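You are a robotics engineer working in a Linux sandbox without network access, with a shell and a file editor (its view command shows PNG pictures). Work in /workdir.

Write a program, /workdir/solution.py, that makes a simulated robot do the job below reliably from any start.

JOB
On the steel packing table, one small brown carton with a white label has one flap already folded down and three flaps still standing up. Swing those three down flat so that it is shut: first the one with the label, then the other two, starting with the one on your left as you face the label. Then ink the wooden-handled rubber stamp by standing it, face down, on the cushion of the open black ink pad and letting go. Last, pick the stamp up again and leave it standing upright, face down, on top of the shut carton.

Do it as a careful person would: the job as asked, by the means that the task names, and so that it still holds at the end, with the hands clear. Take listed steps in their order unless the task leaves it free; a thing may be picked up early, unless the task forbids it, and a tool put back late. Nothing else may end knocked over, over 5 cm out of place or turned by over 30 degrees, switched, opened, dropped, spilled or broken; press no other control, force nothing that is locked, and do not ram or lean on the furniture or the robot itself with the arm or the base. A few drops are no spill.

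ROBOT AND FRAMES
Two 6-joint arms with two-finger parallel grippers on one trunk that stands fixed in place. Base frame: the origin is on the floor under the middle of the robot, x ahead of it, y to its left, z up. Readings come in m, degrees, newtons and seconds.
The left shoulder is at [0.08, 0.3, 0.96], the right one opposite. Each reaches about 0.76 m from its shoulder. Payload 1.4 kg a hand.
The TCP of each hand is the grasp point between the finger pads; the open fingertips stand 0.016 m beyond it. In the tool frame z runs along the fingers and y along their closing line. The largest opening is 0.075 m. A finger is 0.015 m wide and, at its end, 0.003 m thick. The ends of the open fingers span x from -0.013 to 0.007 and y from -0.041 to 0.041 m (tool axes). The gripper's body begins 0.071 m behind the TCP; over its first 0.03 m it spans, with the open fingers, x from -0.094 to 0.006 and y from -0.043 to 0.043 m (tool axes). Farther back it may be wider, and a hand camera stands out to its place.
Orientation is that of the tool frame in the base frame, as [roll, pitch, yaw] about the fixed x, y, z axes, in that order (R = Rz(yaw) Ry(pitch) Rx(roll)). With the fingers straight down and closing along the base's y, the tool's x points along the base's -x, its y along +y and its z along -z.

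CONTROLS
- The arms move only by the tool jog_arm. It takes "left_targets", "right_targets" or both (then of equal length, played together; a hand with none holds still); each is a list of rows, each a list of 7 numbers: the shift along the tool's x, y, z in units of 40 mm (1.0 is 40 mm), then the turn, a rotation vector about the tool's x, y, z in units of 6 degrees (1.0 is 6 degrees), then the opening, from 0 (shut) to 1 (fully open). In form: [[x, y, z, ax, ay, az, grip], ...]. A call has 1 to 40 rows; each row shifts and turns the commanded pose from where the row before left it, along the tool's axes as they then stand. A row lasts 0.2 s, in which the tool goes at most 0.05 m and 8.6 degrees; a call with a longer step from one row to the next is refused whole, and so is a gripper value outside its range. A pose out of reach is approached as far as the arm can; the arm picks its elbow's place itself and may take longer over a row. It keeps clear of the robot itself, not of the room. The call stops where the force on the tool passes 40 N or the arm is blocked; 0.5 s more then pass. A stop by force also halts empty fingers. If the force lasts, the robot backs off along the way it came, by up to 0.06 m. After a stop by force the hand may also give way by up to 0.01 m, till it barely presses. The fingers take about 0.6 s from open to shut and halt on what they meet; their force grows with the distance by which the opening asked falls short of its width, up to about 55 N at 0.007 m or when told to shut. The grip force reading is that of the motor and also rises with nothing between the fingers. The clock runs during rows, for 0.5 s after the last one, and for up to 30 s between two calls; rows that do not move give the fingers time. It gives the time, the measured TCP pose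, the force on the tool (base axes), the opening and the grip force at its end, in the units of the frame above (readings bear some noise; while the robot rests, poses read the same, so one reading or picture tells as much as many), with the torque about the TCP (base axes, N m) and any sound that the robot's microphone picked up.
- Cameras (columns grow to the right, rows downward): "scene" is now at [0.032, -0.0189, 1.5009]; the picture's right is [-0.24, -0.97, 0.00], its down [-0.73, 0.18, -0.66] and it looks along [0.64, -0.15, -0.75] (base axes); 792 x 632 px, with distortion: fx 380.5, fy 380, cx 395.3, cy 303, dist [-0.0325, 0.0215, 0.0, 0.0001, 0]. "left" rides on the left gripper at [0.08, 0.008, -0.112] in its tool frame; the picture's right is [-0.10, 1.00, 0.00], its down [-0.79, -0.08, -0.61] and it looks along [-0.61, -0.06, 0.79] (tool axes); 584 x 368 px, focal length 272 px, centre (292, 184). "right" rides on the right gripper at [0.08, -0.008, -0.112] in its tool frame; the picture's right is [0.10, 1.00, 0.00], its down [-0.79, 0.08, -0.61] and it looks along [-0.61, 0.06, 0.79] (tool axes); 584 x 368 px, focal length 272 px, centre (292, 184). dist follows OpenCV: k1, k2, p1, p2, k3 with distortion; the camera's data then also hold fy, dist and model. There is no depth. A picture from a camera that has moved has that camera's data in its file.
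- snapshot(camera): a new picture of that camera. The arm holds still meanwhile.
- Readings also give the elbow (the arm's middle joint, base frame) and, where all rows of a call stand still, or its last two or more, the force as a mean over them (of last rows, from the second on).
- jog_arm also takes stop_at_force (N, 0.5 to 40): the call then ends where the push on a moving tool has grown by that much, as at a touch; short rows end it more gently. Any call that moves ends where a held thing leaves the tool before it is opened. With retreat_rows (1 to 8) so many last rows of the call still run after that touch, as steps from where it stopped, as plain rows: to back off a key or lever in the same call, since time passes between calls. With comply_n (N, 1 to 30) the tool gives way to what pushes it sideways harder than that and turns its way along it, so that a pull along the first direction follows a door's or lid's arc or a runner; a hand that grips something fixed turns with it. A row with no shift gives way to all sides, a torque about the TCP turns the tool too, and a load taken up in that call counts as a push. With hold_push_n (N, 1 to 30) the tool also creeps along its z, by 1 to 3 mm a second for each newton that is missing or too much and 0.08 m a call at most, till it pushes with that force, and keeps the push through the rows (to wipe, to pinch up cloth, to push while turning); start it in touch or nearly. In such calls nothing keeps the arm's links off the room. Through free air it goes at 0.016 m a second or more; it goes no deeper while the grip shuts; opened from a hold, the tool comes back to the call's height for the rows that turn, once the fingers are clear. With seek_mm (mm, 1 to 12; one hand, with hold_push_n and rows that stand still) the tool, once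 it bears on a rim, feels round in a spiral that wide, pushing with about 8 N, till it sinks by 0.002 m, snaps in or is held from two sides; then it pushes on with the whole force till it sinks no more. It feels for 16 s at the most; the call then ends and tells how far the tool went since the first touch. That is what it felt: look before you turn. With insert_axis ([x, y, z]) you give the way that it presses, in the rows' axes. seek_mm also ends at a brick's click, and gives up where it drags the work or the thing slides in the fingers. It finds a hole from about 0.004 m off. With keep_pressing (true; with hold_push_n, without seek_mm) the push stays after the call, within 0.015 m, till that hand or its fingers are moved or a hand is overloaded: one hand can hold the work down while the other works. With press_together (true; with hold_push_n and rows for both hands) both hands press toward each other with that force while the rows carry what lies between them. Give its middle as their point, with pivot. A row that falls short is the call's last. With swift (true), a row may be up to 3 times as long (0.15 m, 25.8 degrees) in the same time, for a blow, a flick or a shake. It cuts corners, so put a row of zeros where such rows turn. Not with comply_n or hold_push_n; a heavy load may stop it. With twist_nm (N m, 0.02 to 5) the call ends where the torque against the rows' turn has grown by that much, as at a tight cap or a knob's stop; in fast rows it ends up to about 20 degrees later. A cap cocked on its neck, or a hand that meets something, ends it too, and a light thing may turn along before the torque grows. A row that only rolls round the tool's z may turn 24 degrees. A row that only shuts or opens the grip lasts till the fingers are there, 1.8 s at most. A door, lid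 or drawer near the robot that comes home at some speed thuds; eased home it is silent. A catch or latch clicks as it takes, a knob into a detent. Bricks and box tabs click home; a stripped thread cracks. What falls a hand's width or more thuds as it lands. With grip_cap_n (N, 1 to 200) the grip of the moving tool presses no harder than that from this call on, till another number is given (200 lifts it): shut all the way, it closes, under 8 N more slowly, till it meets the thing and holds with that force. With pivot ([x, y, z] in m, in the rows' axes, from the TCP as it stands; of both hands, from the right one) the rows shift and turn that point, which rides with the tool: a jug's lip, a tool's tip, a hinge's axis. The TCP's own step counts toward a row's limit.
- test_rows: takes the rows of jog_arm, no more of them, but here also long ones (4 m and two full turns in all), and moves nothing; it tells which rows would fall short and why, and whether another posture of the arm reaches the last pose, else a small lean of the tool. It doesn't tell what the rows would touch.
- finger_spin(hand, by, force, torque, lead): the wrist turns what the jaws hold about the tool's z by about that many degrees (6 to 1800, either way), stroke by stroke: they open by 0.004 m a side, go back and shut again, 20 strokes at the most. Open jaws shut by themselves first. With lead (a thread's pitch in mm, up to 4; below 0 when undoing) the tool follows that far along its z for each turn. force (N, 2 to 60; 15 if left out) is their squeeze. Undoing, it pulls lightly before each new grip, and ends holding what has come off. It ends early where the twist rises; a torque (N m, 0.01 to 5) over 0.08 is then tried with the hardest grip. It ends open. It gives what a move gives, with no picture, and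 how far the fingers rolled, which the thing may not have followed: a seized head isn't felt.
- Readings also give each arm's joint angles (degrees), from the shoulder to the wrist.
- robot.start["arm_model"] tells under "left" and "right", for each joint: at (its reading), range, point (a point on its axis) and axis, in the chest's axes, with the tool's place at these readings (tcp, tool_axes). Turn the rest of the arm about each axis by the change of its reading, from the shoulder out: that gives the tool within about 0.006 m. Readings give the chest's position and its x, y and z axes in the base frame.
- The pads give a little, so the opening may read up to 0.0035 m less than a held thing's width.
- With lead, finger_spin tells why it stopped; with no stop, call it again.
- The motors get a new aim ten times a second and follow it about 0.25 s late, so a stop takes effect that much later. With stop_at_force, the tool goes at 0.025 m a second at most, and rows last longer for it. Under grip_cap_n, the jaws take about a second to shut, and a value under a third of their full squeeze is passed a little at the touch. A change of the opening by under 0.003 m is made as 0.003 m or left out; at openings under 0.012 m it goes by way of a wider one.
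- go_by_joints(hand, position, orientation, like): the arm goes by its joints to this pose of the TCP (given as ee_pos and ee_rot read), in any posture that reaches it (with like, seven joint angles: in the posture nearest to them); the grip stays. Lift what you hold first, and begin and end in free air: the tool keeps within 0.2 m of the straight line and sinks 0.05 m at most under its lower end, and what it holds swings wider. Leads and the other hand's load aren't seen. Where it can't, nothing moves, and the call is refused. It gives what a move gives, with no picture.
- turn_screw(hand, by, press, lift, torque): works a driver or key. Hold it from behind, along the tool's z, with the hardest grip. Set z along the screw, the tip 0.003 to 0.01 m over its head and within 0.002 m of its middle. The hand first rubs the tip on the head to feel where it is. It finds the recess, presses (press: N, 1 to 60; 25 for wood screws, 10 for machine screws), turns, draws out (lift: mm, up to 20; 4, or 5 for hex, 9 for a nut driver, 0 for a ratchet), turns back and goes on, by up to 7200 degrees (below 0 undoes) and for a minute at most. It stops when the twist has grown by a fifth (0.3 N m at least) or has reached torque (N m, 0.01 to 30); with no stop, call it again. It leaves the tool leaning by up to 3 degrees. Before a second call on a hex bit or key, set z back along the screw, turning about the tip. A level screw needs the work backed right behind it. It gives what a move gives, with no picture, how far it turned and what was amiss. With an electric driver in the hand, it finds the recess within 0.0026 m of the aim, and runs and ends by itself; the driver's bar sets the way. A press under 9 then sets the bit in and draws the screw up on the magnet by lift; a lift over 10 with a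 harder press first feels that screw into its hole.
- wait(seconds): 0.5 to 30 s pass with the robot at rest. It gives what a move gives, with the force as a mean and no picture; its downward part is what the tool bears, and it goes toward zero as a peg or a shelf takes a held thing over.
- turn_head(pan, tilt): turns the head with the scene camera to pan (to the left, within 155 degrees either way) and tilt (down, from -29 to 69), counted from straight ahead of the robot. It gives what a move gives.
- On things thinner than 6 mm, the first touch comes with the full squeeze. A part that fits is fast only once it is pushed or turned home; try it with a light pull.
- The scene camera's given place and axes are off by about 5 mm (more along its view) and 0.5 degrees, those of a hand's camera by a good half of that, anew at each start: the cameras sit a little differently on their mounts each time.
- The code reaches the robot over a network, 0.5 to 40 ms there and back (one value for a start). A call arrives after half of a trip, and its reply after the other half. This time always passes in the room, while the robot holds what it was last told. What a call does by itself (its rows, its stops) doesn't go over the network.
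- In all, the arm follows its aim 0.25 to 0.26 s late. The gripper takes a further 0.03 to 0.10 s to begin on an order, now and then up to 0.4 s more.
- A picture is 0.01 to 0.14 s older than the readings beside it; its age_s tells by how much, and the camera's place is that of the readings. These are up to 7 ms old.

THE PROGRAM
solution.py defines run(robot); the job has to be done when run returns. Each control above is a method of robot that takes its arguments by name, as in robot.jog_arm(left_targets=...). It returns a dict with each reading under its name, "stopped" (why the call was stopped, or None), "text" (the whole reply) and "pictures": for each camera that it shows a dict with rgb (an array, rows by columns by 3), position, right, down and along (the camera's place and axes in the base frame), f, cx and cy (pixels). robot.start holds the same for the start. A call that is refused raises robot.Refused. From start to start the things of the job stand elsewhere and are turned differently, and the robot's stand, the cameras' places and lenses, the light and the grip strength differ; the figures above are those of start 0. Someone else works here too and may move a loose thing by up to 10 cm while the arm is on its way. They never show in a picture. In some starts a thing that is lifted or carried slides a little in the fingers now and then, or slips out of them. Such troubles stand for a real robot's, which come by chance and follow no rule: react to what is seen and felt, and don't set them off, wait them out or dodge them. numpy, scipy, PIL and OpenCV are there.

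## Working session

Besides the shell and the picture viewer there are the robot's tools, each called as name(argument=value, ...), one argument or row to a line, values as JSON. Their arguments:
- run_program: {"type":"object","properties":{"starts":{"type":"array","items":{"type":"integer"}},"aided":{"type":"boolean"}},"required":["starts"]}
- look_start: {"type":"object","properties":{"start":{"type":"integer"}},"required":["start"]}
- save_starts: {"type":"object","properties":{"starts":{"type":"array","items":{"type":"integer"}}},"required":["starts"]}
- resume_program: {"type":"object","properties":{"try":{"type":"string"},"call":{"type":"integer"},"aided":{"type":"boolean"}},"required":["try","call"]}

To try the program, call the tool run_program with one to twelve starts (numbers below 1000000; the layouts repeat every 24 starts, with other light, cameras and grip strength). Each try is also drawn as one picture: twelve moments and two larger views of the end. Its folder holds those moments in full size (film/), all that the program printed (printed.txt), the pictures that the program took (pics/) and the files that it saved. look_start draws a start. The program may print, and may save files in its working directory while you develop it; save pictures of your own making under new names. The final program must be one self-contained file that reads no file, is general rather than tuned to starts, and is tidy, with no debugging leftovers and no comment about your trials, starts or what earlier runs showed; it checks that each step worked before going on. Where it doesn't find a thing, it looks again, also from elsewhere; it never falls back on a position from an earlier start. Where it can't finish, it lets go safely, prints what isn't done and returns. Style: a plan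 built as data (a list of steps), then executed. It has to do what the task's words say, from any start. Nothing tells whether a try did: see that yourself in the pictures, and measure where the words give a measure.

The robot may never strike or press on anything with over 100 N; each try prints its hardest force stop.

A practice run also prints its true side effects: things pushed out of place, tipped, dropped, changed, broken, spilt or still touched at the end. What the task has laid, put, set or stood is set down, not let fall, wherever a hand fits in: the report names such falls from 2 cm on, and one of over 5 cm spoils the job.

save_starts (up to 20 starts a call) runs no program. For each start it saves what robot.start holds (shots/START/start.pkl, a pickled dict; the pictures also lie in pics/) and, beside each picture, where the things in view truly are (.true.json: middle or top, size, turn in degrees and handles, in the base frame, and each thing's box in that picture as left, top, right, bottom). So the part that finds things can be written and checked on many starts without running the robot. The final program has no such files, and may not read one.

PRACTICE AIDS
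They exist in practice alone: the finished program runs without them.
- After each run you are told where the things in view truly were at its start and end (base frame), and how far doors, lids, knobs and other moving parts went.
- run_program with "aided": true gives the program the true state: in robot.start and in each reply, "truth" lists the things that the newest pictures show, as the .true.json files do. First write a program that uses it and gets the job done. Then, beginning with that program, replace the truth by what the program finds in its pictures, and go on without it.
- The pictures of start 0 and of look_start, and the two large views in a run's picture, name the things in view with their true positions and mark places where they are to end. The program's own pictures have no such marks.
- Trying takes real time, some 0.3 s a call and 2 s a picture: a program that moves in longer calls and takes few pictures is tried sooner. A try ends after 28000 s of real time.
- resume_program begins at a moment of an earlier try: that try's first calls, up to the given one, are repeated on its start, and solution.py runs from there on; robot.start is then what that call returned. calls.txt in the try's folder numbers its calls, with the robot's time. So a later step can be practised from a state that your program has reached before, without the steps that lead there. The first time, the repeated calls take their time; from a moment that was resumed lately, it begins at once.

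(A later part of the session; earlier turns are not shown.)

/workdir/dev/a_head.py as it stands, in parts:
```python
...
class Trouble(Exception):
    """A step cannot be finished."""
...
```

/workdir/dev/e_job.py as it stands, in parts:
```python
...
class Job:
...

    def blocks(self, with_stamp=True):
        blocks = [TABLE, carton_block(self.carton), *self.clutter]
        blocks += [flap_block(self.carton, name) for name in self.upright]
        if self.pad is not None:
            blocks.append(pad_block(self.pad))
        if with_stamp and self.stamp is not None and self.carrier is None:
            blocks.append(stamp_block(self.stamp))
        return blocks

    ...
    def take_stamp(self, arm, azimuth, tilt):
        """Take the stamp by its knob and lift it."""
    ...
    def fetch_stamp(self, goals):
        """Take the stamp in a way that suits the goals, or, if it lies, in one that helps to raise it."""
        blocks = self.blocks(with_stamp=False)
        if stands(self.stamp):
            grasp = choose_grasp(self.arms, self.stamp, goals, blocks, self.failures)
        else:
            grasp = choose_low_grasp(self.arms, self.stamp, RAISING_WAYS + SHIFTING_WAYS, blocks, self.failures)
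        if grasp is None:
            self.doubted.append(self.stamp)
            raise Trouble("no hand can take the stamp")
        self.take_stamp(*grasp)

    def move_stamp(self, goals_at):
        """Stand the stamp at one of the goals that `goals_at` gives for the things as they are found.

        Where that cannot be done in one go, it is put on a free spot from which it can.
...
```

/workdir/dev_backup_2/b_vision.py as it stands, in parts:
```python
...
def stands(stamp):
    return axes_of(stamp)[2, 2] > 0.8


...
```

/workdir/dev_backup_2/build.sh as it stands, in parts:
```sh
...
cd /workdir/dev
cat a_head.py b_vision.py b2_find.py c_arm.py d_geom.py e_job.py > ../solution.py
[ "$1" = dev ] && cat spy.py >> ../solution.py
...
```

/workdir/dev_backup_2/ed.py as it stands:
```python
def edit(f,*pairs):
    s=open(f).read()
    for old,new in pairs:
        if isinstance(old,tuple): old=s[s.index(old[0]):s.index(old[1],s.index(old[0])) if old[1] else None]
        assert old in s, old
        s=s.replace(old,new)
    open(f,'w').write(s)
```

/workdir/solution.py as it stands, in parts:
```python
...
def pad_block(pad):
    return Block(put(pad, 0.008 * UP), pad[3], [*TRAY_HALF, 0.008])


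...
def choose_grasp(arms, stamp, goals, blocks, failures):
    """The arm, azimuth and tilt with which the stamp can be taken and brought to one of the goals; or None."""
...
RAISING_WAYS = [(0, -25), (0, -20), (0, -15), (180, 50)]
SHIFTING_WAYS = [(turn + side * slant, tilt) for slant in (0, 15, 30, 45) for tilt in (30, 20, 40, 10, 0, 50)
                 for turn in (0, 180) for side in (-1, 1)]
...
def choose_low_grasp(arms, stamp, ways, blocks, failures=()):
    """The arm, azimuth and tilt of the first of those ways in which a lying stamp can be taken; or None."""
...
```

```bash
cd /workdir/dev; cat b_vision.py; cat spy.py; cat brief.sh
```

```text
# ---------------------------------------------------------------- shapes
# A thing's place is [x, y, z, yaw, pitch, roll]; its shape is a list of convex parts.

def axes_of(place):
    return Rotation.from_euler("ZYX", np.asarray(place)[..., 3:]).as_matrix()


def put(place, points):
    return np.asarray(points) @ axes_of(place).T + place[:3]


def place_of(point, axes):
    return np.r_[point, Rotation.from_matrix(axes).as_euler("ZYX")]


def level(x, y, z, yaw):
    return np.array([x, y, z, yaw, 0.0, 0.0])


def slab(half, low, high, y=0.0):
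    return np.array([[a * half[0], y + b * half[1], z]
                     for a in (-1, 1) for b in (-1, 1) for z in (low, high)])


def lathe(*rings):
    return np.array([radius * heading(a) + z * UP for z, radius in rings for a in np.arange(0, 360, 15) * DEG])


STAMP_SHAPE = [
    np.vstack([slab(FACE_HALF, 0.0, 0.004), slab((0.031, 0.0142), 0.0055, 0.0145),
               slab((0.0292, 0.016), 0.0055, 0.0145), slab((0.0292, 0.0142), 0.004, 0.016)]),
    lathe((0.016, 0.009), (0.035, 0.0067)),
    lathe((0.035, 0.0067), (0.0585, 0.0158), (0.0665, 0.0156), (0.0718, 0.0128), (0.078, 0.0)),
]
FACE = slab(FACE_HALF, 0.0, 0.0)
PAD_SHAPE = [slab(TRAY_HALF, 0.0, 0.016), slab(TRAY_HALF, 0.0, 0.005, 2 * TRAY_HALF[1])]

# Each flap: the way from the carton's middle to its hinge (carton frame: x away from the label,
# y to the left as one faces it), the hinge's distance and height, half its width, its length.
FLAPS = {
    "label": dict(out=(-1, 0, 0), offset=0.099, height=0.199, half=0.088, length=0.094),
    "left": dict(out=(0, 1, 0), offset=0.090, height=0.202, half=0.095, length=0.090),
    "right": dict(out=(0, -1, 0), offset=0.090, height=0.202, half=0.095, length=0.090),
}


def on_flap(name, angle, radius, along):
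    """Points of a flap in the carton's frame; at angle 0 it stands, at 90 degrees it is shut."""
    flap = FLAPS[name]
    out = np.array(flap["out"], float)
    radius, along = np.asarray(radius)[..., None], np.asarray(along)[..., None]
    return ((flap["offset"] - radius * np.sin(angle)) * out
            + (flap["height"] + radius * np.cos(angle)) * UP + along * np.cross(UP, out))


def flap_corners(name, angle):
    flap = FLAPS[name]
    return on_flap(name, angle, flap["length"] * np.array([0, 1, 1, 0]), flap["half"] * np.array([-1, -1, 1, 1]))


def hand_shape(opening):
    """The fingers' tips and roots, then the gripper's body, in the tool frame."""
    def cut(z, back, thickness):
        return [[x, opening / 2 + y, z] for x in (back, 0.0066) for y in (0.0, thickness)]

    tip = np.array(cut(0.0152, -0.0077, 0.003) + cut(0.0, -0.0162, 0.0044))
    root = np.array(cut(0.0, -0.0162, 0.0044) + cut(-0.066, -0.061, 0.0255))
    body = slab((0.051, 0.055), -0.14, -0.066) - [0.043, 0.0, 0.0]
    return [tip, tip * [1, -1, 1], root, root * [1, -1, 1], body]


def knob_of(stamp):
    return put(stamp, KNOB_Z * UP)


def foot_of(stamp):
    """The point under the stamp's middle, as low as its lowest part."""
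    return np.r_[put(stamp, 0.025 * UP)[:2], put(stamp, np.vstack(STAMP_SHAPE))[:, 2].min()]


def moved(place, shift):
    return place + np.r_[shift, 0.0, 0.0, 0.0]


def stands(stamp):
    return axes_of(stamp)[2, 2] > 0.8


def stamp_balls(place, margin=0.0):
    """Balls (x, y, z, radius) round the stamp."""
    centres = [[-0.018, 0, 0.012], [0.018, 0, 0.012], [0, 0, 0.012], [0, 0, 0.037], [0, 0, KNOB_Z]]
    return [(*centre, 0.018 + margin) for centre in put(place, centres)]


def carton_shape(standing):
    """The carton with those flaps standing."""
    return [slab(CARTON_HALF, 0.0, CARTON_HEIGHT)] + [flap_corners(name, 0.0) for name in standing]


# ---------------------------------------------------------------- seeing

def ramp(value, low, high):
    return np.clip((value - low) / (high - low), 0.0, 1.0)


def colour_step(a, b):
    """How unlike two colours (lightness, warmth, redness) are."""
    return np.linalg.norm((a - b) * np.float32([0.6, 1.0, 2.0]), axis=-1)


def any_edge(inside, outside, ahead, behind):
    step = np.maximum(colour_step(inside, outside) - 0.7 * colour_step(ahead, behind), 0.0)
    return step / (step + 0.12)


def brown_edge(inside, outside, ahead, behind):
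    """The rim of wood or card."""
    brown = ramp(inside[..., 1], 0.15, 0.4) * ramp(inside[..., 1] - outside[..., 1], -0.3, 0.0)
    return any_edge(inside, outside, ahead, behind) * (0.25 + 0.75 * brown)


def black_edge(inside, outside, ahead, behind):
    """The rim of a black thing on a lighter ground."""
    step = np.maximum(outside[..., 0] - inside[..., 0] - 0.7 * np.abs(ahead - behind)[..., 0], 0.0)
    return step / (step + 0.2) * ramp(inside[..., 1], 0.5, 0.3)


class View:
    """A picture with its camera; shapes are found by laying their outlines over it."""

    def __init__(self, picture):
        light = np.log(picture["rgb"].astype(np.float32) + 12)
        red, green, blue = np.moveaxis(light, -1, 0)
        tints = [tint - np.float32(np.percentile(tint, 20)) for tint in (red - blue, red - green)]
        self.colours = np.dstack([light.mean(-1), *tints])
        self.dark = np.median(self.colours[..., 0]) - 0.2
        self.blurred = {}
        self.open = np.ones(red.shape, np.float32)
        self.place = np.array(picture["position"])
        self.axes = np.array([picture["right"], picture["down"], picture["along"]])
        self.focal = np.array([picture["f"], picture.get("fy", picture["f"])])
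        self.centre = np.array([picture["cx"], picture["cy"]])
        self.k1, self.k2 = picture.get("dist", (0.0, 0.0))[:2]
        self.random = np.random.default_rng(0)

    def project(self, points):
        local = (points - self.place) @ self.axes.T
        flat = local[..., :2] / np.maximum(local[..., 2:], 0.01)
        r2 = np.minimum((flat ** 2).sum(-1, keepdims=True), 3.0)
        return flat * (1 + self.k1 * r2 + self.k2 * r2 ** 2) * self.focal + self.centre

    @staticmethod
    def read(image, pixels, border=cv2.BORDER_REPLICATE):
        grid = pixels.reshape(-1, pixels.shape[-2], 2).astype(np.float32)
        return cv2.remap(image, grid, None, cv2.INTER_LINEAR, borderMode=border).reshape(
            pixels.shape[:-1] + image.shape[2:])

    def colour(self, pixels, blur=0.6):
        if blur not in self.blurred:
            self.blurred[blur] = cv2.GaussianBlur(self.colours, (0, 0), blur)
        return self.read(self.blurred[blur], pixels)

    def without(self, place=None, shape=(), balls=()):
        """This view less what lies behind that shape and those balls (x, y, z, radius)."""
        view = copy.copy(self)
        view.open = self.open.copy()
        for part in shape:
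            hull = cv2.convexHull(np.round(self.project(put(place, part))).astype(np.int32))
            cv2.fillConvexPoly(view.open, hull, 0.0)
            cv2.polylines(view.open, [hull], True, 0.0, 4)
        for *centre, radius in balls:
            depth = (centre - self.place) @ self.axes[2]
            if depth > radius:
                pixel = tuple(int(v) for v in self.project(np.array(centre)))
                cv2.circle(view.open, pixel, int(self.focal[0] * radius / depth), 0.0, -1)
        return view

    def since(self, earlier):
        """This view less what an earlier one showed just the same."""
        now, before = (cv2.GaussianBlur(view.colours, (0, 0), 1.5) for view in (self, earlier))
        changed = np.float32((colour_step(now, before) > 0.1) | (earlier.open < 0.5))
        view = copy.copy(self)
        view.open = self.open * cv2.dilate(changed, np.ones((9, 9)))
        return view

    def aligned(self, seen, place):
        """This view with its camera moved so that a thing which it shows at `seen` is at `place`."""
        view, turn = copy.copy(self), axes_of(seen) @ axes_of(place).T
        view.place, view.axes = place[:3] + (self.place - seen[:3]) @ turn, self.axes @ turn
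        return view

    def trace(self, corners, pixels, count):
        """Evenly spread points on a line through the corners, with its normals in the picture."""
        sides = np.diff(pixels, axis=0)
        lengths = np.linalg.norm(sides, axis=1) + 1e-9
        ends = np.cumsum(lengths)
        marks = (np.arange(count) + 0.5) * ends[-1] / count
        i = np.searchsorted(ends, marks)
        share = (1 - (ends[i] - marks) / lengths[i])[:, None]
        normals = (sides / lengths[:, None])[i, ::-1] * [1, -1]
        return corners[i] + share * (corners[i + 1] - corners[i]), normals

    def outline(self, place, shape, count=100, lines=()):
        """Points (in the thing's frame) on its silhouette and on `lines`, with outward normals."""
        rims = []
        for part in shape:
            pixels = self.project(put(place, part))
            order = cv2.convexHull(pixels.astype(np.float32), returnPoints=False)[:, 0]
            order = np.r_[order, order[0]]
            rims.append((part[order], pixels[order]))
        rims += [(line, self.project(put(place, line))) for line in lines]
        lengths = np.array([np.linalg.norm(np.diff(pixels, axis=0), axis=1).sum() for _, pixels in rims])
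        found = []
        for k, (corners, pixels) in enumerate(rims):
            points, normals = self.trace(corners, pixels, int(count * lengths[k] / lengths.sum()) + 1)
            beyond = self.project(put(place, points)) + 1.2 * normals
            free = np.ones(len(points), bool)
            for j, (_, other) in enumerate(rims[:len(shape)] if k < len(shape) else []):
                if j != k:
                    outward = np.diff(other, axis=0)[:, ::-1] * [1, -1]
                    free &= (((beyond[:, None] - other[:-1]) * outward).sum(-1) > 0).any(axis=1)
            found.append((points[free], normals[free]))
        return [np.vstack(column) for column in zip(*found)]

    def merits(self, places, outline, edge, width):
        """For each place and point of the outline: how well an edge shows there, and if it is in view."""
        points, normals = outline
        pixels = self.project(points @ axes_of(places).transpose(0, 2, 1) + places[:, None, :3])
        across, along = width * normals, width * normals[:, ::-1] * [1, -1]
        merit = edge(*(self.colour(pixels + way, width / 2) for way in (-across, across, along, -along)))
        return merit, self.read(self.open, pixels, cv2.BORDER_CONSTANT)

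    def match(self, places, outline, edge, width):
        """For each place, how well the picture shows the outline there (0 to 1)."""
        merit, seen = self.merits(places, outline, edge, width)
        return (merit * seen + 0.3 * (1 - seen)).mean(axis=1)

    def fit(self, guess, spread, shape, edge, widths=(3.0, 2.0, 1.3), lines=(), tries=2):
        """The best place for a shape about `spread` from a guess, and its match."""
        spread = np.array(spread, float)
        free = spread > 0

        def rate(places, outline, width):
            doubt = 0.003 * (((places - guess)[:, free] / spread[free]) ** 2).sum(axis=1)
            return self.match(places, outline, edge, width) - doubt

        def climb(best, reach, widths):
            cover = np.diag((reach * spread[free]) ** 2)
            for width in widths:
                outline = self.outline(best, shape, 160, lines)
                for _ in range(6):
                    places = np.tile(best, (200, 1))
                    places[1:, free] = self.random.multivariate_normal(best[free], cover, 199)
                    elite = places[np.argsort(-rate(places, outline, width))[:20]]
                    moves = (elite - best)[:, free]
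                    cover = 0.25 * cover + 0.75 * moves.T @ moves / len(moves)
                    best = elite[:8].mean(axis=0)
                cover = cover + np.diag((0.1 * spread[free]) ** 2)
            return rate(best[None], self.outline(best, shape, 320, lines), widths[-1])[0], best

        found = [climb(np.array(guess, float), 1.0, widths[k % max(len(widths) - 2, 2):]) for k in range(tries)]
        if free[:3].all():
            best = max(found, key=lambda item: item[0])[1]
            depth = np.r_[best[:3] - self.place, 0, 0, 0]
            found += [climb(best + share * depth, 0.2, widths[-3:]) for share in (-0.12, -0.05, 0.0, 0.05, 0.12)]
        best = max(found, key=lambda item: item[0])[1]
        return best, self.match(best[None], self.outline(best, shape, 320, lines), edge, widths[-1])[0]

    def fit_about(self, pivot, guess, shape, edge, widths, turn=3.5 * DEG):
        """Like fit, for a hand's camera, which errs by shifts and by turns about a point near the hand."""
        spread = [0.014, 0.014, 0.014, 1.4 * turn, turn, turn]
        place, match = self.fit(level(*pivot, 0.0), spread, [put(guess, part) - pivot for part in shape],
                                edge, widths, tries=6)
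        return place_of(put(place, guess[:3] - pivot), axes_of(place) @ axes_of(guess)), match

    def sweep(self, region, step, stances, shape, edge, width, likely, keep=4):
        """The best few places apart from each other in a region (x and y ranges) of the table.

        `stances` are places at the origin; `likely` picks the spots worth trying."""
        tile = np.arange(-0.06 + step / 2, 0.06, step)
        tile = np.array([[x, y, 0, 0, 0, 0] for x in tile for y in tile])
        found = []
        for x in np.arange(region[0] + 0.06, region[1] + 0.06, 0.12):
            for y in np.arange(region[2] + 0.06, region[3] + 0.06, 0.12):
                for stance in stances:
                    places = tile + stance + [x, y, 0, 0, 0, 0]
                    places = places[likely(places)]
                    if len(places):
                        outline = self.outline(places.mean(axis=0), shape, 70)
                        merit = self.match(places, outline, edge, width)
                        found.append((merit.max(), places[merit.argmax()]))
        best = []
        for _, place in sorted(found, key=lambda item: -item[0]):
            if len(best) < keep and all(np.linalg.norm(place[:2] - other[:2]) > 0.02 for other in best):
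                best.append(place)
        return best

    def sample(self, places, points):
        """For each place, the colours at the thing's points, and which of them are in view."""
        pixels = self.project(np.array(points) @ axes_of(places).transpose(0, 2, 1) + places[:, None, :3])
        return self.colour(pixels), self.read(self.open, pixels, cv2.BORDER_CONSTANT)

    def shows(self, places, points, test):
        """For each place, the share of the thing's points whose colour passes the test."""
        colours, seen = self.sample(places, points)
        return (test(colours) * seen).sum(axis=1) / np.maximum(seen.sum(axis=1), 0.3 * len(points))

    def is_black(self, colour):
        return (colour[..., 0] < self.dark) & (colour[..., 1] < 0.35)

    def lightness(self, place, points, percentile):
        colours, seen = self.sample(place[None], points)
        return np.percentile(colours[seen > 0.5, 0], percentile) if seen.sum() > 5 else np.nan

    def kept(self, earlier, place, shape, edge):
        """The share of a thing's edges that still show where an earlier view showed them."""
        outline = self.outline(place, shape, 300)
        before, was_seen = earlier.merits(place[None], outline, edge, 2.0)
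        now, seen = self.merits(place[None], outline, edge, 2.0)
        weight = before * was_seen * (0.12 + 0.88 * seen)
        return 1 - (weight * seen * (now < 0.5 * before)).sum() / max(weight.sum(), 1.0)


# ======== dev wrapper
import pickle, builtins, sys, time, traceback
LOG = []
OUT = open("out.txt", "w")
def dbg(*a): builtins.print(*a, file=OUT, flush=True)
def print(*a): dbg("PRINT", *a); builtins.print(*a)
T = {}; J = {}
def mm(v): return (np.asarray(v) * 1000).round().astype(int)
def t_carton():
    b = T.get('printed parcel carton'); return b and level(*b['centre'][:2], 0.8, (b['yaw'] + 90) * DEG)
def t_stamp():
    t = T.get('rubber stamp'); return t and level(*t['centre'][:2], t['centre'][2] - 0.039, t['yaw'] * DEG)
def say_stamp(r):
    if r is None: return "NONE"
    t = T.get('rubber stamp'); mid = put(r, 0.039 * UP)
    return "%s %s mid %s" % ("stands" if stands(r) else "LIES", np.round(r[3:] / DEG), mid.round(3)) + (" err %s true yaw %s tilt %s" % (mm(mid - t['centre']), t['yaw'], t.get('tilt')) if t else "")
def t_pad():
    if 'ink pad/top' in T: t = T['ink pad/top']; return level(*t['top'][:2], 0.8, t['yaw'] * DEG)
    if 'ink pad' in T:
        t = T['ink pad']; y = t['yaw'] * DEG; c = np.array(t['centre']) - 0.036 * heading(y + np.pi / 2); return level(*c[:2], 0.8, y)
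def t_flaps(): return [T.get("printed parcel carton %s flap" % n, {}).get("now") for n in ("front", "left", "right")]
def err(p, t, period=2 * np.pi):
    if p is None: return "NONE"
    if t is None: return str(p.round(3))
    return "%s %.0f" % (mm(p[:3] - t[:3]), wrap(p[3] - t[3], period) / DEG)
def callers():
    f = sys._getframe(2); o = []
    while f and len(o) < 6:
        if f.f_code.co_name not in ("<lambda>", "w", "call", "scene", "picture", "look", "carry_out", "tried", "run", "real_run", "job"): o.append(f.f_code.co_name)
        f = f.f_back
    return o
class Spy:
    def __init__(self, robot):
        self.r = robot; self.start = robot.start; self.last = robot.start; self.Refused = robot.Refused; self.n = 0; self.take(robot.start)
    def take(self, r):
        for t in r.get("truth", []):
            k = t["name"] + ("/top" if "top" in t else ""); old = T.get(k)
            if old and k in ("rubber stamp", "ink pad", "printed parcel carton"):
                d = np.array(t["centre"]) - old["centre"]
                if np.linalg.norm(d) > 0.012 and not (k == "rubber stamp" and J.get("job") and J["job"].carrier):
                    dbg("  !!! moved", k, mm(d), "yaw", old["yaw"], t["yaw"], "tilt", t.get("tilt"), "call", self.n)
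            T[k] = t
        if "time_s" in r: self.last = r
        if "out of reach" in r.get("text", ""): dbg("  !!! short call", self.n, [l for l in r["text"].split("\n") if "out of reach" in l])
        if r.get("stopped"): dbg("  !!! stopped call", self.n, r["stopped"], "|", r["text"][:300].replace("\n", " "))
        return r
    def __getattr__(self, n):
        def call(**k):
            r = getattr(self.r, n)(**k); self.n += 1; self.take(r)
            if n == "snapshot":
                job = J.get("job"); who = callers()
                LOG.append(dict(label=who[0], who=who, call=self.n, cam=k["camera"], jpg=cv2.imencode(".png", r["pictures"][k["camera"]]["rgb"])[1],
                                pic={a: b for a, b in r["pictures"][k["camera"]].items() if a != "rgb"}, truth=dict(T),
                                read={a: v for a, v in self.last.items() if a not in ("pictures", "truth", "text", "arm_model")},
                                state=job and dict(carton=job.carton, pad=job.pad, stamp=job.stamp, upright=list(job.upright), hold=job.hold and tuple(job.hold), carrier=job.carrier and job.carrier.side,
                                                   arms=[dict(offset=a.offset, aim=a.aim, shift=a.camera_shift) for a in job.arms])))
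            return r
        return call
def after(owner, name, say):
    f = owner[name] if isinstance(owner, dict) else getattr(owner, name)
    def w(*a, **k):
        t0 = time.time(); r = f(*a, **k)
        try: s = say(r, *a, **k)
        except Exception as e: s = "dbg error %r" % e
        if s: dbg("  [%d]" % J["spy"].n, name, s, *(["(%.0fs)" % (time.time() - t0)] if time.time() - t0 > 3 else []))
        return r
    if isinstance(owner, dict): owner[name] = w
    else: setattr(owner, name, w)
G = globals()
def rel(arm):
    t = T.get("rubber stamp")
    if not t: return "open %.4f lag %s" % (arm.opening, mm(arm.point - arm.aim[:3]))
    return "knob-read(tool) %s yaw %.0f tilt %s open %.4f lag %s" % (mm((put(t_stamp(), KNOB_Z * UP) - arm.point + arm.offset) @ arm.axes), t["yaw"], t.get("tilt"), arm.opening, mm(arm.point - arm.aim[:3]))
def t_margin():
    return "true margin %.0f" % (1000 * cushion_margin(t_pad(), t_stamp())) if T else ""
after(G, "best_of", lambda r, fits, *a: "%s" % sorted([round(float(f[1]), 2) for f in fits])[::-1][:4])
after(G, "find_carton", lambda r, *a: err(r, t_carton()) + " flaps %s" % t_flaps())
after(G, "find_pad", lambda r, *a: err(r, t_pad()))
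FITS = []
after(G, "fit_stamp", lambda r, *a: FITS.append("%s%.2f" % ("" if stands(r[0]) else "L", r[1])))
def fits_said():
    s = sorted(FITS, key=lambda f: -float(f.lstrip("L"))); n = len(FITS); FITS.clear(); return " n=%d " % n + " ".join(s[:6])
after(G, "find_stamp", lambda r, v, c, pad, *a: say_stamp(r) + fits_said() + (" margin %.0f " % (1000 * cushion_margin(pad, r)) + t_margin() if r is not None and .81 < r[2] < .9 else ""))
after(G, "choose_low_grasp", lambda r, arms, s, ways, *b: len(ways) > 9 and (r and "%s skew %.0f tilt %.0f" % (r[0].side, (r[1] - r[0].bearing(s)) / DEG, r[2] / DEG) or "NONE"))
after(G, "choose_laying", lambda r, a, *b: "NONE" if r is None else "%s skew %.0f" % (r[:3].round(3), a.polar(r)[4] / DEG))
after(G, "choose_push", lambda r, a, c, n, s: "%s %s %s %s" % (n, r[0].side, mm(r[1][0]), np.round(np.array(r[1][1:]) / DEG)))
after(G, "choose_grasp", lambda r, a, s, *b: r and "%s skew %.0f tilt %.0f" % (r[0].side, (r[1] - r[0].bearing(s)) / DEG, r[2] / DEG))
after(G, "choose_release", lambda r, a, h, g, b: "NONE lean %.0f" % (h.lean / DEG) if r is None else "%s skew %.0f tilt %.0f lean %.0f twist %.0f knob %s" % (r[:3].round(3), a.polar(r)[4] / DEG, r[4] / DEG, h.lean / DEG, h.twist / DEG, mm(h.knob)))
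after(G, "slit_shows", lambda r, v, c, span, d: "%.2f %s %s" % (r, span, t_flaps()) + (" finger %s" % [round(J["job"].finger_angle(a, "label") / DEG) for a in J["job"].arms if np.linalg.norm(a.aim - a.rest) > .1] if d > .02 else ""))
after(G, "side_flap_angle", lambda r, *a: "%.0f" % (r / DEG))
after(View, "kept", lambda r, v, e, p, s, edge: r < 0.9 and "%.2f %s" % (r, "pad" if s is PAD_SHAPE else "stamp" if s is STAMP_SHAPE else "carton"))
after(View, "fit_about", lambda r, v, p, g, s, *a: "m %.2f shift %s turn %s" % (r[1], mm(put(r[0], (p - g[:3]) @ axes_of(g)) - p), np.round(Rotation.from_matrix(axes_of(r[0]) @ axes_of(g).T).as_rotvec() / DEG)))
after(Job, "line_up", lambda r, j, a, g: "offset %s miss %s" % (mm(a.offset), mm((g[:3] - a.point) @ a.axes)))
after(Arm, "set_grip", lambda r, a, g, **k: not k and "%s %s" % (g, rel(a)))
after(Job, "has_slid", lambda r, j: r and "SLID !!!")
after(Arm, "sink", lambda r, a, f, spot=None: ("off %s " % mm(a.point[:2] - spot) if a.load else "") + "%s z %.3f %s" % (r, a.point[2], t_flaps() if not a.load else rel(a) + " " + t_margin()))
after(Job, "take_stamp", lambda r, j, a, *b: rel(a))
after(Job, "set_stamp_down", lambda r, j, *b: say_stamp(j.stamp) + " " + (t_margin() if .81 < j.stamp[2] < .9 else ""))
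DROPS = []
HIDE = []
real_find = find_stamp
def find_stamp(view, *a):
    return None if HIDE and view is J["job"].overview and J["job"].stamp is None else real_find(view, *a)
real_travel = Arm.travel
def dropping_travel(arm, goal, blocks, watch=lambda: None):
    job = J["job"]
    if arm.load and DROPS and (goal[2] > 1.0) == DROPS[0] and not np.allclose(goal, job.pickup):
        DROPS.pop(0)
        rng = np.random.default_rng(int(abs(job.carton[1]) * 1e6))
        path = fill_in(sum(arm.route(goal, blocks), [arm.aim]), 0.02); k = int(rng.uniform(0.15, 0.95) * (len(path) - 3))
        rows = path[:k + 1]; arm.move(rows, 0.021)
        dbg("  DEV DROP at", arm.point.round(3))
        arm.grip = 1.0; arm.move(path[k + 1:k + 4], 0.021); arm.set_grip(0.0)
        raise Trouble("dev drop")
    return real_travel(arm, goal, blocks, watch)
Arm.travel = dropping_travel
real_run = run
def run(robot):
    J["spy"] = Spy(robot); t0 = time.time()
    init = Job.__init__
    def w(self, r): init(self, r); J["job"] = self
    Job.__init__ = w
    try: real_run(J["spy"])
    except Exception: dbg(traceback.format_exc()); raise
    finally:
        dbg("END", t_flaps(), T and (T["rubber stamp"]["centre"], T["rubber stamp"]["tilt"]), "calls", J["spy"].n, "real %.0f s" % (time.time() - t0))
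        pickle.dump(LOG, open("log.pkl", "wb"))
#!/bin/bash
for d in /workdir/runs/$1; do echo "== $(basename $d)"; grep -E "${2:-kept 0.[0-7]|!!!|PRINT [^T]|choose_(grasp|low|lay|rel)|find_stamp|END|sink.*off|Trace|line_up|Error}" $d/out.txt | sed -E 's/knob-read.*tilt/tilt/; s/ \([0-9]+s\)//; s/true margin -[0-9]{3}//; s/^ +//; s/ +/ /g; s/lag \[[^]]*\]//; s/choose_//; s/find_stamp/F/' | cut -c1-170 ; done
```

```bash
cd /workdir/dev; cat b2_find.py
```

```text
# ---------------------------------------------------------------- finding the things

def grid(xs, ys, z, count=14):
    return [[x, y, z] for x in np.linspace(*xs, count) for y in np.linspace(*ys, count)]


def around(place, reach):
    return place[0] - reach, place[0] + reach, place[1] - reach, place[1] + reach


def best_of(fits, least, last, trust):
    """The place with the best match, if that is good enough; staying at the last place adds `trust`."""
    def rate(fit):
        return fit[1] + trust * (last is not None and np.linalg.norm(fit[0][:3] - last[:3]) < 0.01)

    best = max(fits, key=rate, default=None)
    return best[0] if best and rate(best) >= least else None


def is_brown(colour):
    return (colour[..., 1] > 0.27) & (colour[..., 1] < 1.05)


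def is_wood(colour):
    return (colour[..., 1] > 0.27) & (colour[..., 1] < 0.75)


def is_red(colour):
    return colour[..., 2] > np.maximum(0.3, 0.65 * colour[..., 1])


def label_contrast(view, carton):
    """How much darker the row of print on the standing flap is than the bare card."""
    rows = [view.lightness(carton, on_flap("label", 0.0, radius, np.linspace(-0.07, 0.07, 60)), 25)
            for radius in np.arange(0.02, 0.076, 0.004)]
    return np.nan_to_num(np.median(rows) - np.min(rows[5:]))


def find_carton(view, standing, last):
    shape = carton_shape(standing)
    x = CARTON_HALF[0]
    front = [[-x, across, z] for across in (-0.07, 0, 0.07) for z in (0.02, 0.1, 0.18)]
    table = [[-x - 0.05, across, 0] for across in (-0.07, 0, 0.07)]
    near_rim = on_flap("label", 0.0, FLAPS["label"]["length"] * ("label" in standing), np.array([-0.075, 0.075]))
    rims = [near_rim, np.array([[x, -0.06, CARTON_HEIGHT], [x, 0.06, CARTON_HEIGHT]])]

    def likely(places):
        return (view.shows(places, front, is_brown) > 0.7) & (view.shows(places, table, is_brown) < 0.7)

    def fit(guess):
        place, match = view.fit(guess, [0.007, 0.007, 0, 3 * DEG, 0, 0], shape, brown_edge,
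                                (4.0, 3.0, 2.0, 1.3), rims, tries=4)
        if last is None:
            match -= 0.2 * ramp(label_contrast(view, place), 0.15, 0.03)
        return place, match

    region, yaw = (CARTON_AREA, 0.0) if last is None else (around(last, 0.12), last[3])
    stances = [level(0, 0, TABLE_Z, yaw + turn) for turn in np.arange(-30, 31, 5) * DEG]
    guesses = view.sweep(region, 0.008, stances, shape, brown_edge, 3.0, likely, 4)
    fits = [fit(guess) for guess in guesses + ([] if last is None else [last])]
    if fits:
        best = max(fits, key=lambda fit: fit[1])[0]
        fits += [fit(best + [0, 0, 0, turn * DEG, 0, 0]) for turn in (-12, -6, 6, 12)]
    return best_of(fits, 0.3, last, 0.05)


def find_pad(view, last):
    face = grid((-0.04, 0.04), (-0.02, 0.09), 0.01, 4)

    def likely(places):
        return view.shows(places, face, view.is_black) > 0.7

    def mottle(place, y, z):
        points = grid((-0.038, 0.038), (y - 0.016, y + 0.016), z, 20)
        return np.nan_to_num(min(view.lightness(place, points, 97) - view.lightness(place, points, 50), 0.2), nan=0.1)

    def fit(guess):
        """The lid is told from the cushion by its flatness and by its smudges."""
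        place, match = view.fit(guess, [0.005, 0.005, 0, 4 * DEG, 0, 0], PAD_SHAPE, black_edge, (2.5, 1.8, 1.3))
        return place, match + mottle(place, 2 * TRAY_HALF[1], 0.003) - mottle(place, 0.0, CUSHION_Z - TABLE_Z)

    stances = [level(0, 0, TABLE_Z, yaw) for yaw in np.arange(0, 360, 10) * DEG]
    for region in ([] if last is None else [around(last, 0.15)]) + [WORK_AREA]:
        guesses = view.sweep(region, 0.006, stances, PAD_SHAPE, black_edge, 2.5, likely)
        fits = [fit(guess) for guess in guesses + ([] if last is None else [last])]
        fits += [fit(level(*put(place, [0, 2 * TRAY_HALF[1], 0]), wrap(place[3] + np.pi))) for place, _ in fits]
        pad = best_of(fits, 0.45, last, 0.15)
        if pad is not None:
            return pad
    return None


# The ways in which the stamp can rest: yaw, pitch and roll.
STANDING = [(yaw, 0.0, 0.0) for yaw in np.arange(0, 180, 15) * DEG]
LYING = [(yaw, *angles) for yaw in np.arange(0, 360, 15) * DEG for angles in ((0.0, 90 * DEG), (106 * DEG, 0.0))]


def lies_over(point, place, half):
    return (np.abs((point - place[:3]) @ axes_of(place))[:2] < half).all()


def on_carton_level(stamp):
    return stamp[2] > CARTON_TOP - 0.01


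STAMP_WOOD = [[0, 0, KNOB_Z], [0, 0, 0.05], [0, 0, 0.04], [0.018, 0, 0.016], [-0.018, 0, 0.016]]


def fit_stamp(view, guess):
    """The stamp's place near a guess, and how well its outline and its colours show there."""
    place, match = view.fit(guess, [0.005, 0.005, 0, 8 * DEG, 0, 0], STAMP_SHAPE, any_edge,
                            (2.0, 2.0, 1.5, 1.1), tries=3)
    if unit(place[:3] - view.place) @ axes_of(place)[:, 2] > 0.25:      # its rubber shows: red, or black with ink
        face = grid((-0.022, 0.022), (-0.007, 0.007), 0.0, 4)
        rubber = view.shows(place[None], face, lambda colour: is_red(colour) | view.is_black(colour))[0]
        return place, match + 0.2 * (rubber - 0.8)
    return place, match + 0.15 * (view.shows(place[None], STAMP_WOOD, is_wood)[0] - 1)


def find_stamp(view, carton, pad, last, earlier, doubted):
    """The stamp, standing or lying on the table, the pad or the carton.

    It is not where an `earlier` view without it looks the same, and less likely at `doubted` places."""
    view = view if earlier is None else view.since(earlier)
    beside = view.without(carton, carton_shape([]))
    ground = [0.06 * heading(angle) for angle in np.arange(0, 360, 30) * DEG]

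    def fit(guess):
        """Refine a guess, on the cushion if the camera's ray to it meets that first."""
        if on_carton_level(guess):
            place, match = fit_stamp(view, guess)
            return place, match * lies_over(foot_of(place), carton, CARTON_HALF)
        foot = foot_of(guess)
        ray = (foot - view.place) / (foot[2] - view.place[2])
        height = CUSHION_Z if lies_over(foot + ray * (CUSHION_Z - foot[2]), pad, TRAY_HALF) else TABLE_Z
        place, match = fit_stamp(beside, moved(guess, ray * (height - foot[2])))
        return place, match - 0.15 * beside.shows(level(*foot_of(place), 0.0)[None], ground, is_brown)[0]

    def search(region, height, keep):
        seen, least = beside if height == TABLE_Z else view, 0.55 if earlier is None else 0.15
        for attitudes in (STANDING, LYING):
            stances = [np.r_[0.0, 0.0, 0.0, attitude] for attitude in attitudes]
            stances = [moved(stance, height * UP - foot_of(stance)) for stance in stances]
            yield from seen.sweep(region, 0.004, stances, STAMP_SHAPE, any_edge, 2.0,
                                  lambda places: seen.shows(places, STAMP_WOOD, is_wood) > least, keep)

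    def trusted(fit):
        return fit[1] - 0.08 * sum(np.linalg.norm(fit[0][:3] - other[:3]) < 0.015 for other in doubted)

    searches, fits = [(WORK_AREA, TABLE_Z, 6), (around(carton, 0.12), CARTON_TOP, 3)], []
    if last is not None:
        searches.insert(0, (around(last, 0.055), CARTON_TOP if on_carton_level(last) else TABLE_Z, 2))
        fits.append(fit(last))
    for where in searches:
        fits = [found for found in fits + [fit(guess) for guess in search(*where)] if trusted(found) >= 0.42]
        if fits and max(map(trusted, fits)) >= 0.55:
            break
    return max(fits, key=trusted)[0] if fits else None


def bare_spots(view, carton, pad):
    """Points of the table, on the pad's side of the carton, round which only bare steel shows."""
    disc = [radius * heading(angle) for radius in np.arange(0.005, 0.06, 0.005) for angle in np.arange(0, 360, 6) * DEG]
    spots = np.array([level(carton[0] + x, carton[1] + y * np.sign(pad[1] - carton[1]), TABLE_Z, 0.0)
                      for x in np.arange(-0.16, 0.12, 0.03) for y in np.arange(0.0, 0.49, 0.03)])
    pixels = view.project(spots[:, None, :3] + disc)
    colours = view.colour(pixels, 0.9)
    bare = ((colour_step(colours, view.colour(pixels, 2.5)) < 0.06) & ~is_brown(colours)
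            & (view.read(view.open, pixels, cv2.BORDER_CONSTANT) > 0.5))
    return list(spots[bare.mean(axis=1) > 0.99, :3])


def cushion_margin(pad, stamp):
    """How far the stamp's face keeps inside the cushion's edges."""
    corners = (put(stamp, FACE) - pad[:3]) @ axes_of(pad)
    return (CUSHION_HALF - np.abs(corners[:, :2])).min()


def slit_shows(view, carton, span, doubt):
    """Whether the black line shows that opens between the label flap and the back flap as they lie level.

    It is looked for over that span across the carton, up to `doubt` from where it is expected."""
    share = np.linspace(0.0, 1.0, 50)
    points = put(carton, [[0.0, y, CARTON_HEIGHT] for y in np.linspace(*span, len(share))])
    scale = view.focal[1] / np.linalg.norm(points.mean(axis=0) - view.place)
    kernel = np.ones((int(0.011 * scale) * 2 + 1, 1), np.uint8)
    black = cv2.morphologyEx(view.colours[..., 0], cv2.MORPH_BLACKHAT, kernel)
    black = cv2.dilate(black, np.ones((2, 1), np.uint8))
    shifts = np.arange(-doubt * scale, doubt * scale, 0.7)
    lines = np.array([a + (b - a) * share for a in shifts for b in shifts if abs(a - b) < 0.8 * doubt * scale])
    pixels = view.project(points) + lines[..., None] * [0, 1]
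    seen = view.read(view.open, pixels, cv2.BORDER_CONSTANT)
    hits = ((view.read(black, pixels) > 0.25) * seen).sum(axis=1)
    return (hits / np.maximum(seen.sum(axis=1), 0.6 * len(share))).max()


def side_flap_angle(view, carton, name):
    """How far a side flap is folded, by its rear edge."""
    rear = FLAPS[name]["half"] * np.cross(UP, FLAPS[name]["out"])[0]

    def match(angle):
        line = on_flap(name, angle, np.array([0.02, 0.085]), rear)
        return view.match(carton[None], view.outline(carton, [], 40, [line]), any_edge, 1.3)[0]

    return max(np.arange(40, 95) * DEG, key=match)
```

```bash
cd /workdir/dev; cat > /tmp/e1.py <<'EOF'
import sys; sys.path.insert(0,'/workdir/dev')
from ed import edit
edit('e_job.py',
('''    def blocks(self, with_stamp=True):''','''    def blocks(self, with_stamp=True, with_pad=True):'''),
('''        if self.pad is not None:
            blocks.append(pad_block(self.pad))''','''        if with_pad and self.pad is not None:
            blocks.append(pad_block(self.pad))'''),
('''        """Take the stamp in a way that suits the goals, or, if it lies, in one that helps to raise it."""
        blocks = self.blocks(with_stamp=False)
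        if stands(self.stamp):
            grasp = choose_grasp(self.arms, self.stamp, goals, blocks, self.failures)
        else:
            grasp = choose_low_grasp(self.arms, self.stamp, RAISING_WAYS + SHIFTING_WAYS, blocks, self.failures)
        if grasp is None:
            self.doubted.append(self.stamp)
            raise Trouble("no hand can take the stamp")
        self.take_stamp(*grasp)
''','''        """Take the stamp in a way that suits the goals, or, if it lies, in one that helps to raise it.

        Only where there is no other way may the fingers brush the pad."""
        for with_pad in (True, False):
            blocks = self.blocks(with_stamp=False, with_pad=with_pad)
            if stands(self.stamp):
                grasp = choose_grasp(self.arms, self.stamp, goals, blocks, self.failures)
            else:
                grasp = choose_low_grasp(self.arms, self.stamp, RAISING_WAYS + SHIFTING_WAYS, blocks, self.failures)
            if grasp is not None:
                return self.take_stamp(*grasp)
        self.doubted.append(self.stamp)
        raise Trouble("no hand can take the stamp")
'''))
EOF
python /tmp/e1.py; tail -c 200 a_head.py | cat -A | tail -5; head -3 b_vision.py | cat -A; tail -3 b_vision.py | cat -A; head -3 b2_find.py | cat -A; ./build.sh dev; echo 'DROPS += [False]' >> ../solution.py
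```

```text
$
def turned(yaw):$
    c, s = np.cos(yaw), np.sin(yaw)$
    return np.array([[c, -s, 0.0], [s, c, 0.0], [0.0, 0.0, 1.0]])$
$
$
# ---------------------------------------------------------------- shapes$
# A thing's place is [x, y, z, yaw, pitch, roll]; its shape is a list of convex parts.$
        now, seen = self.merits(place[None], outline, edge, 2.0)$
        weight = before * was_seen * (0.12 + 0.88 * seen)$
        return 1 - (weight * seen * (now < 0.5 * before)).sum() / max(weight.sum(), 1.0)$
$
$
# ---------------------------------------------------------------- finding the things$
1643 ../solution.py
```

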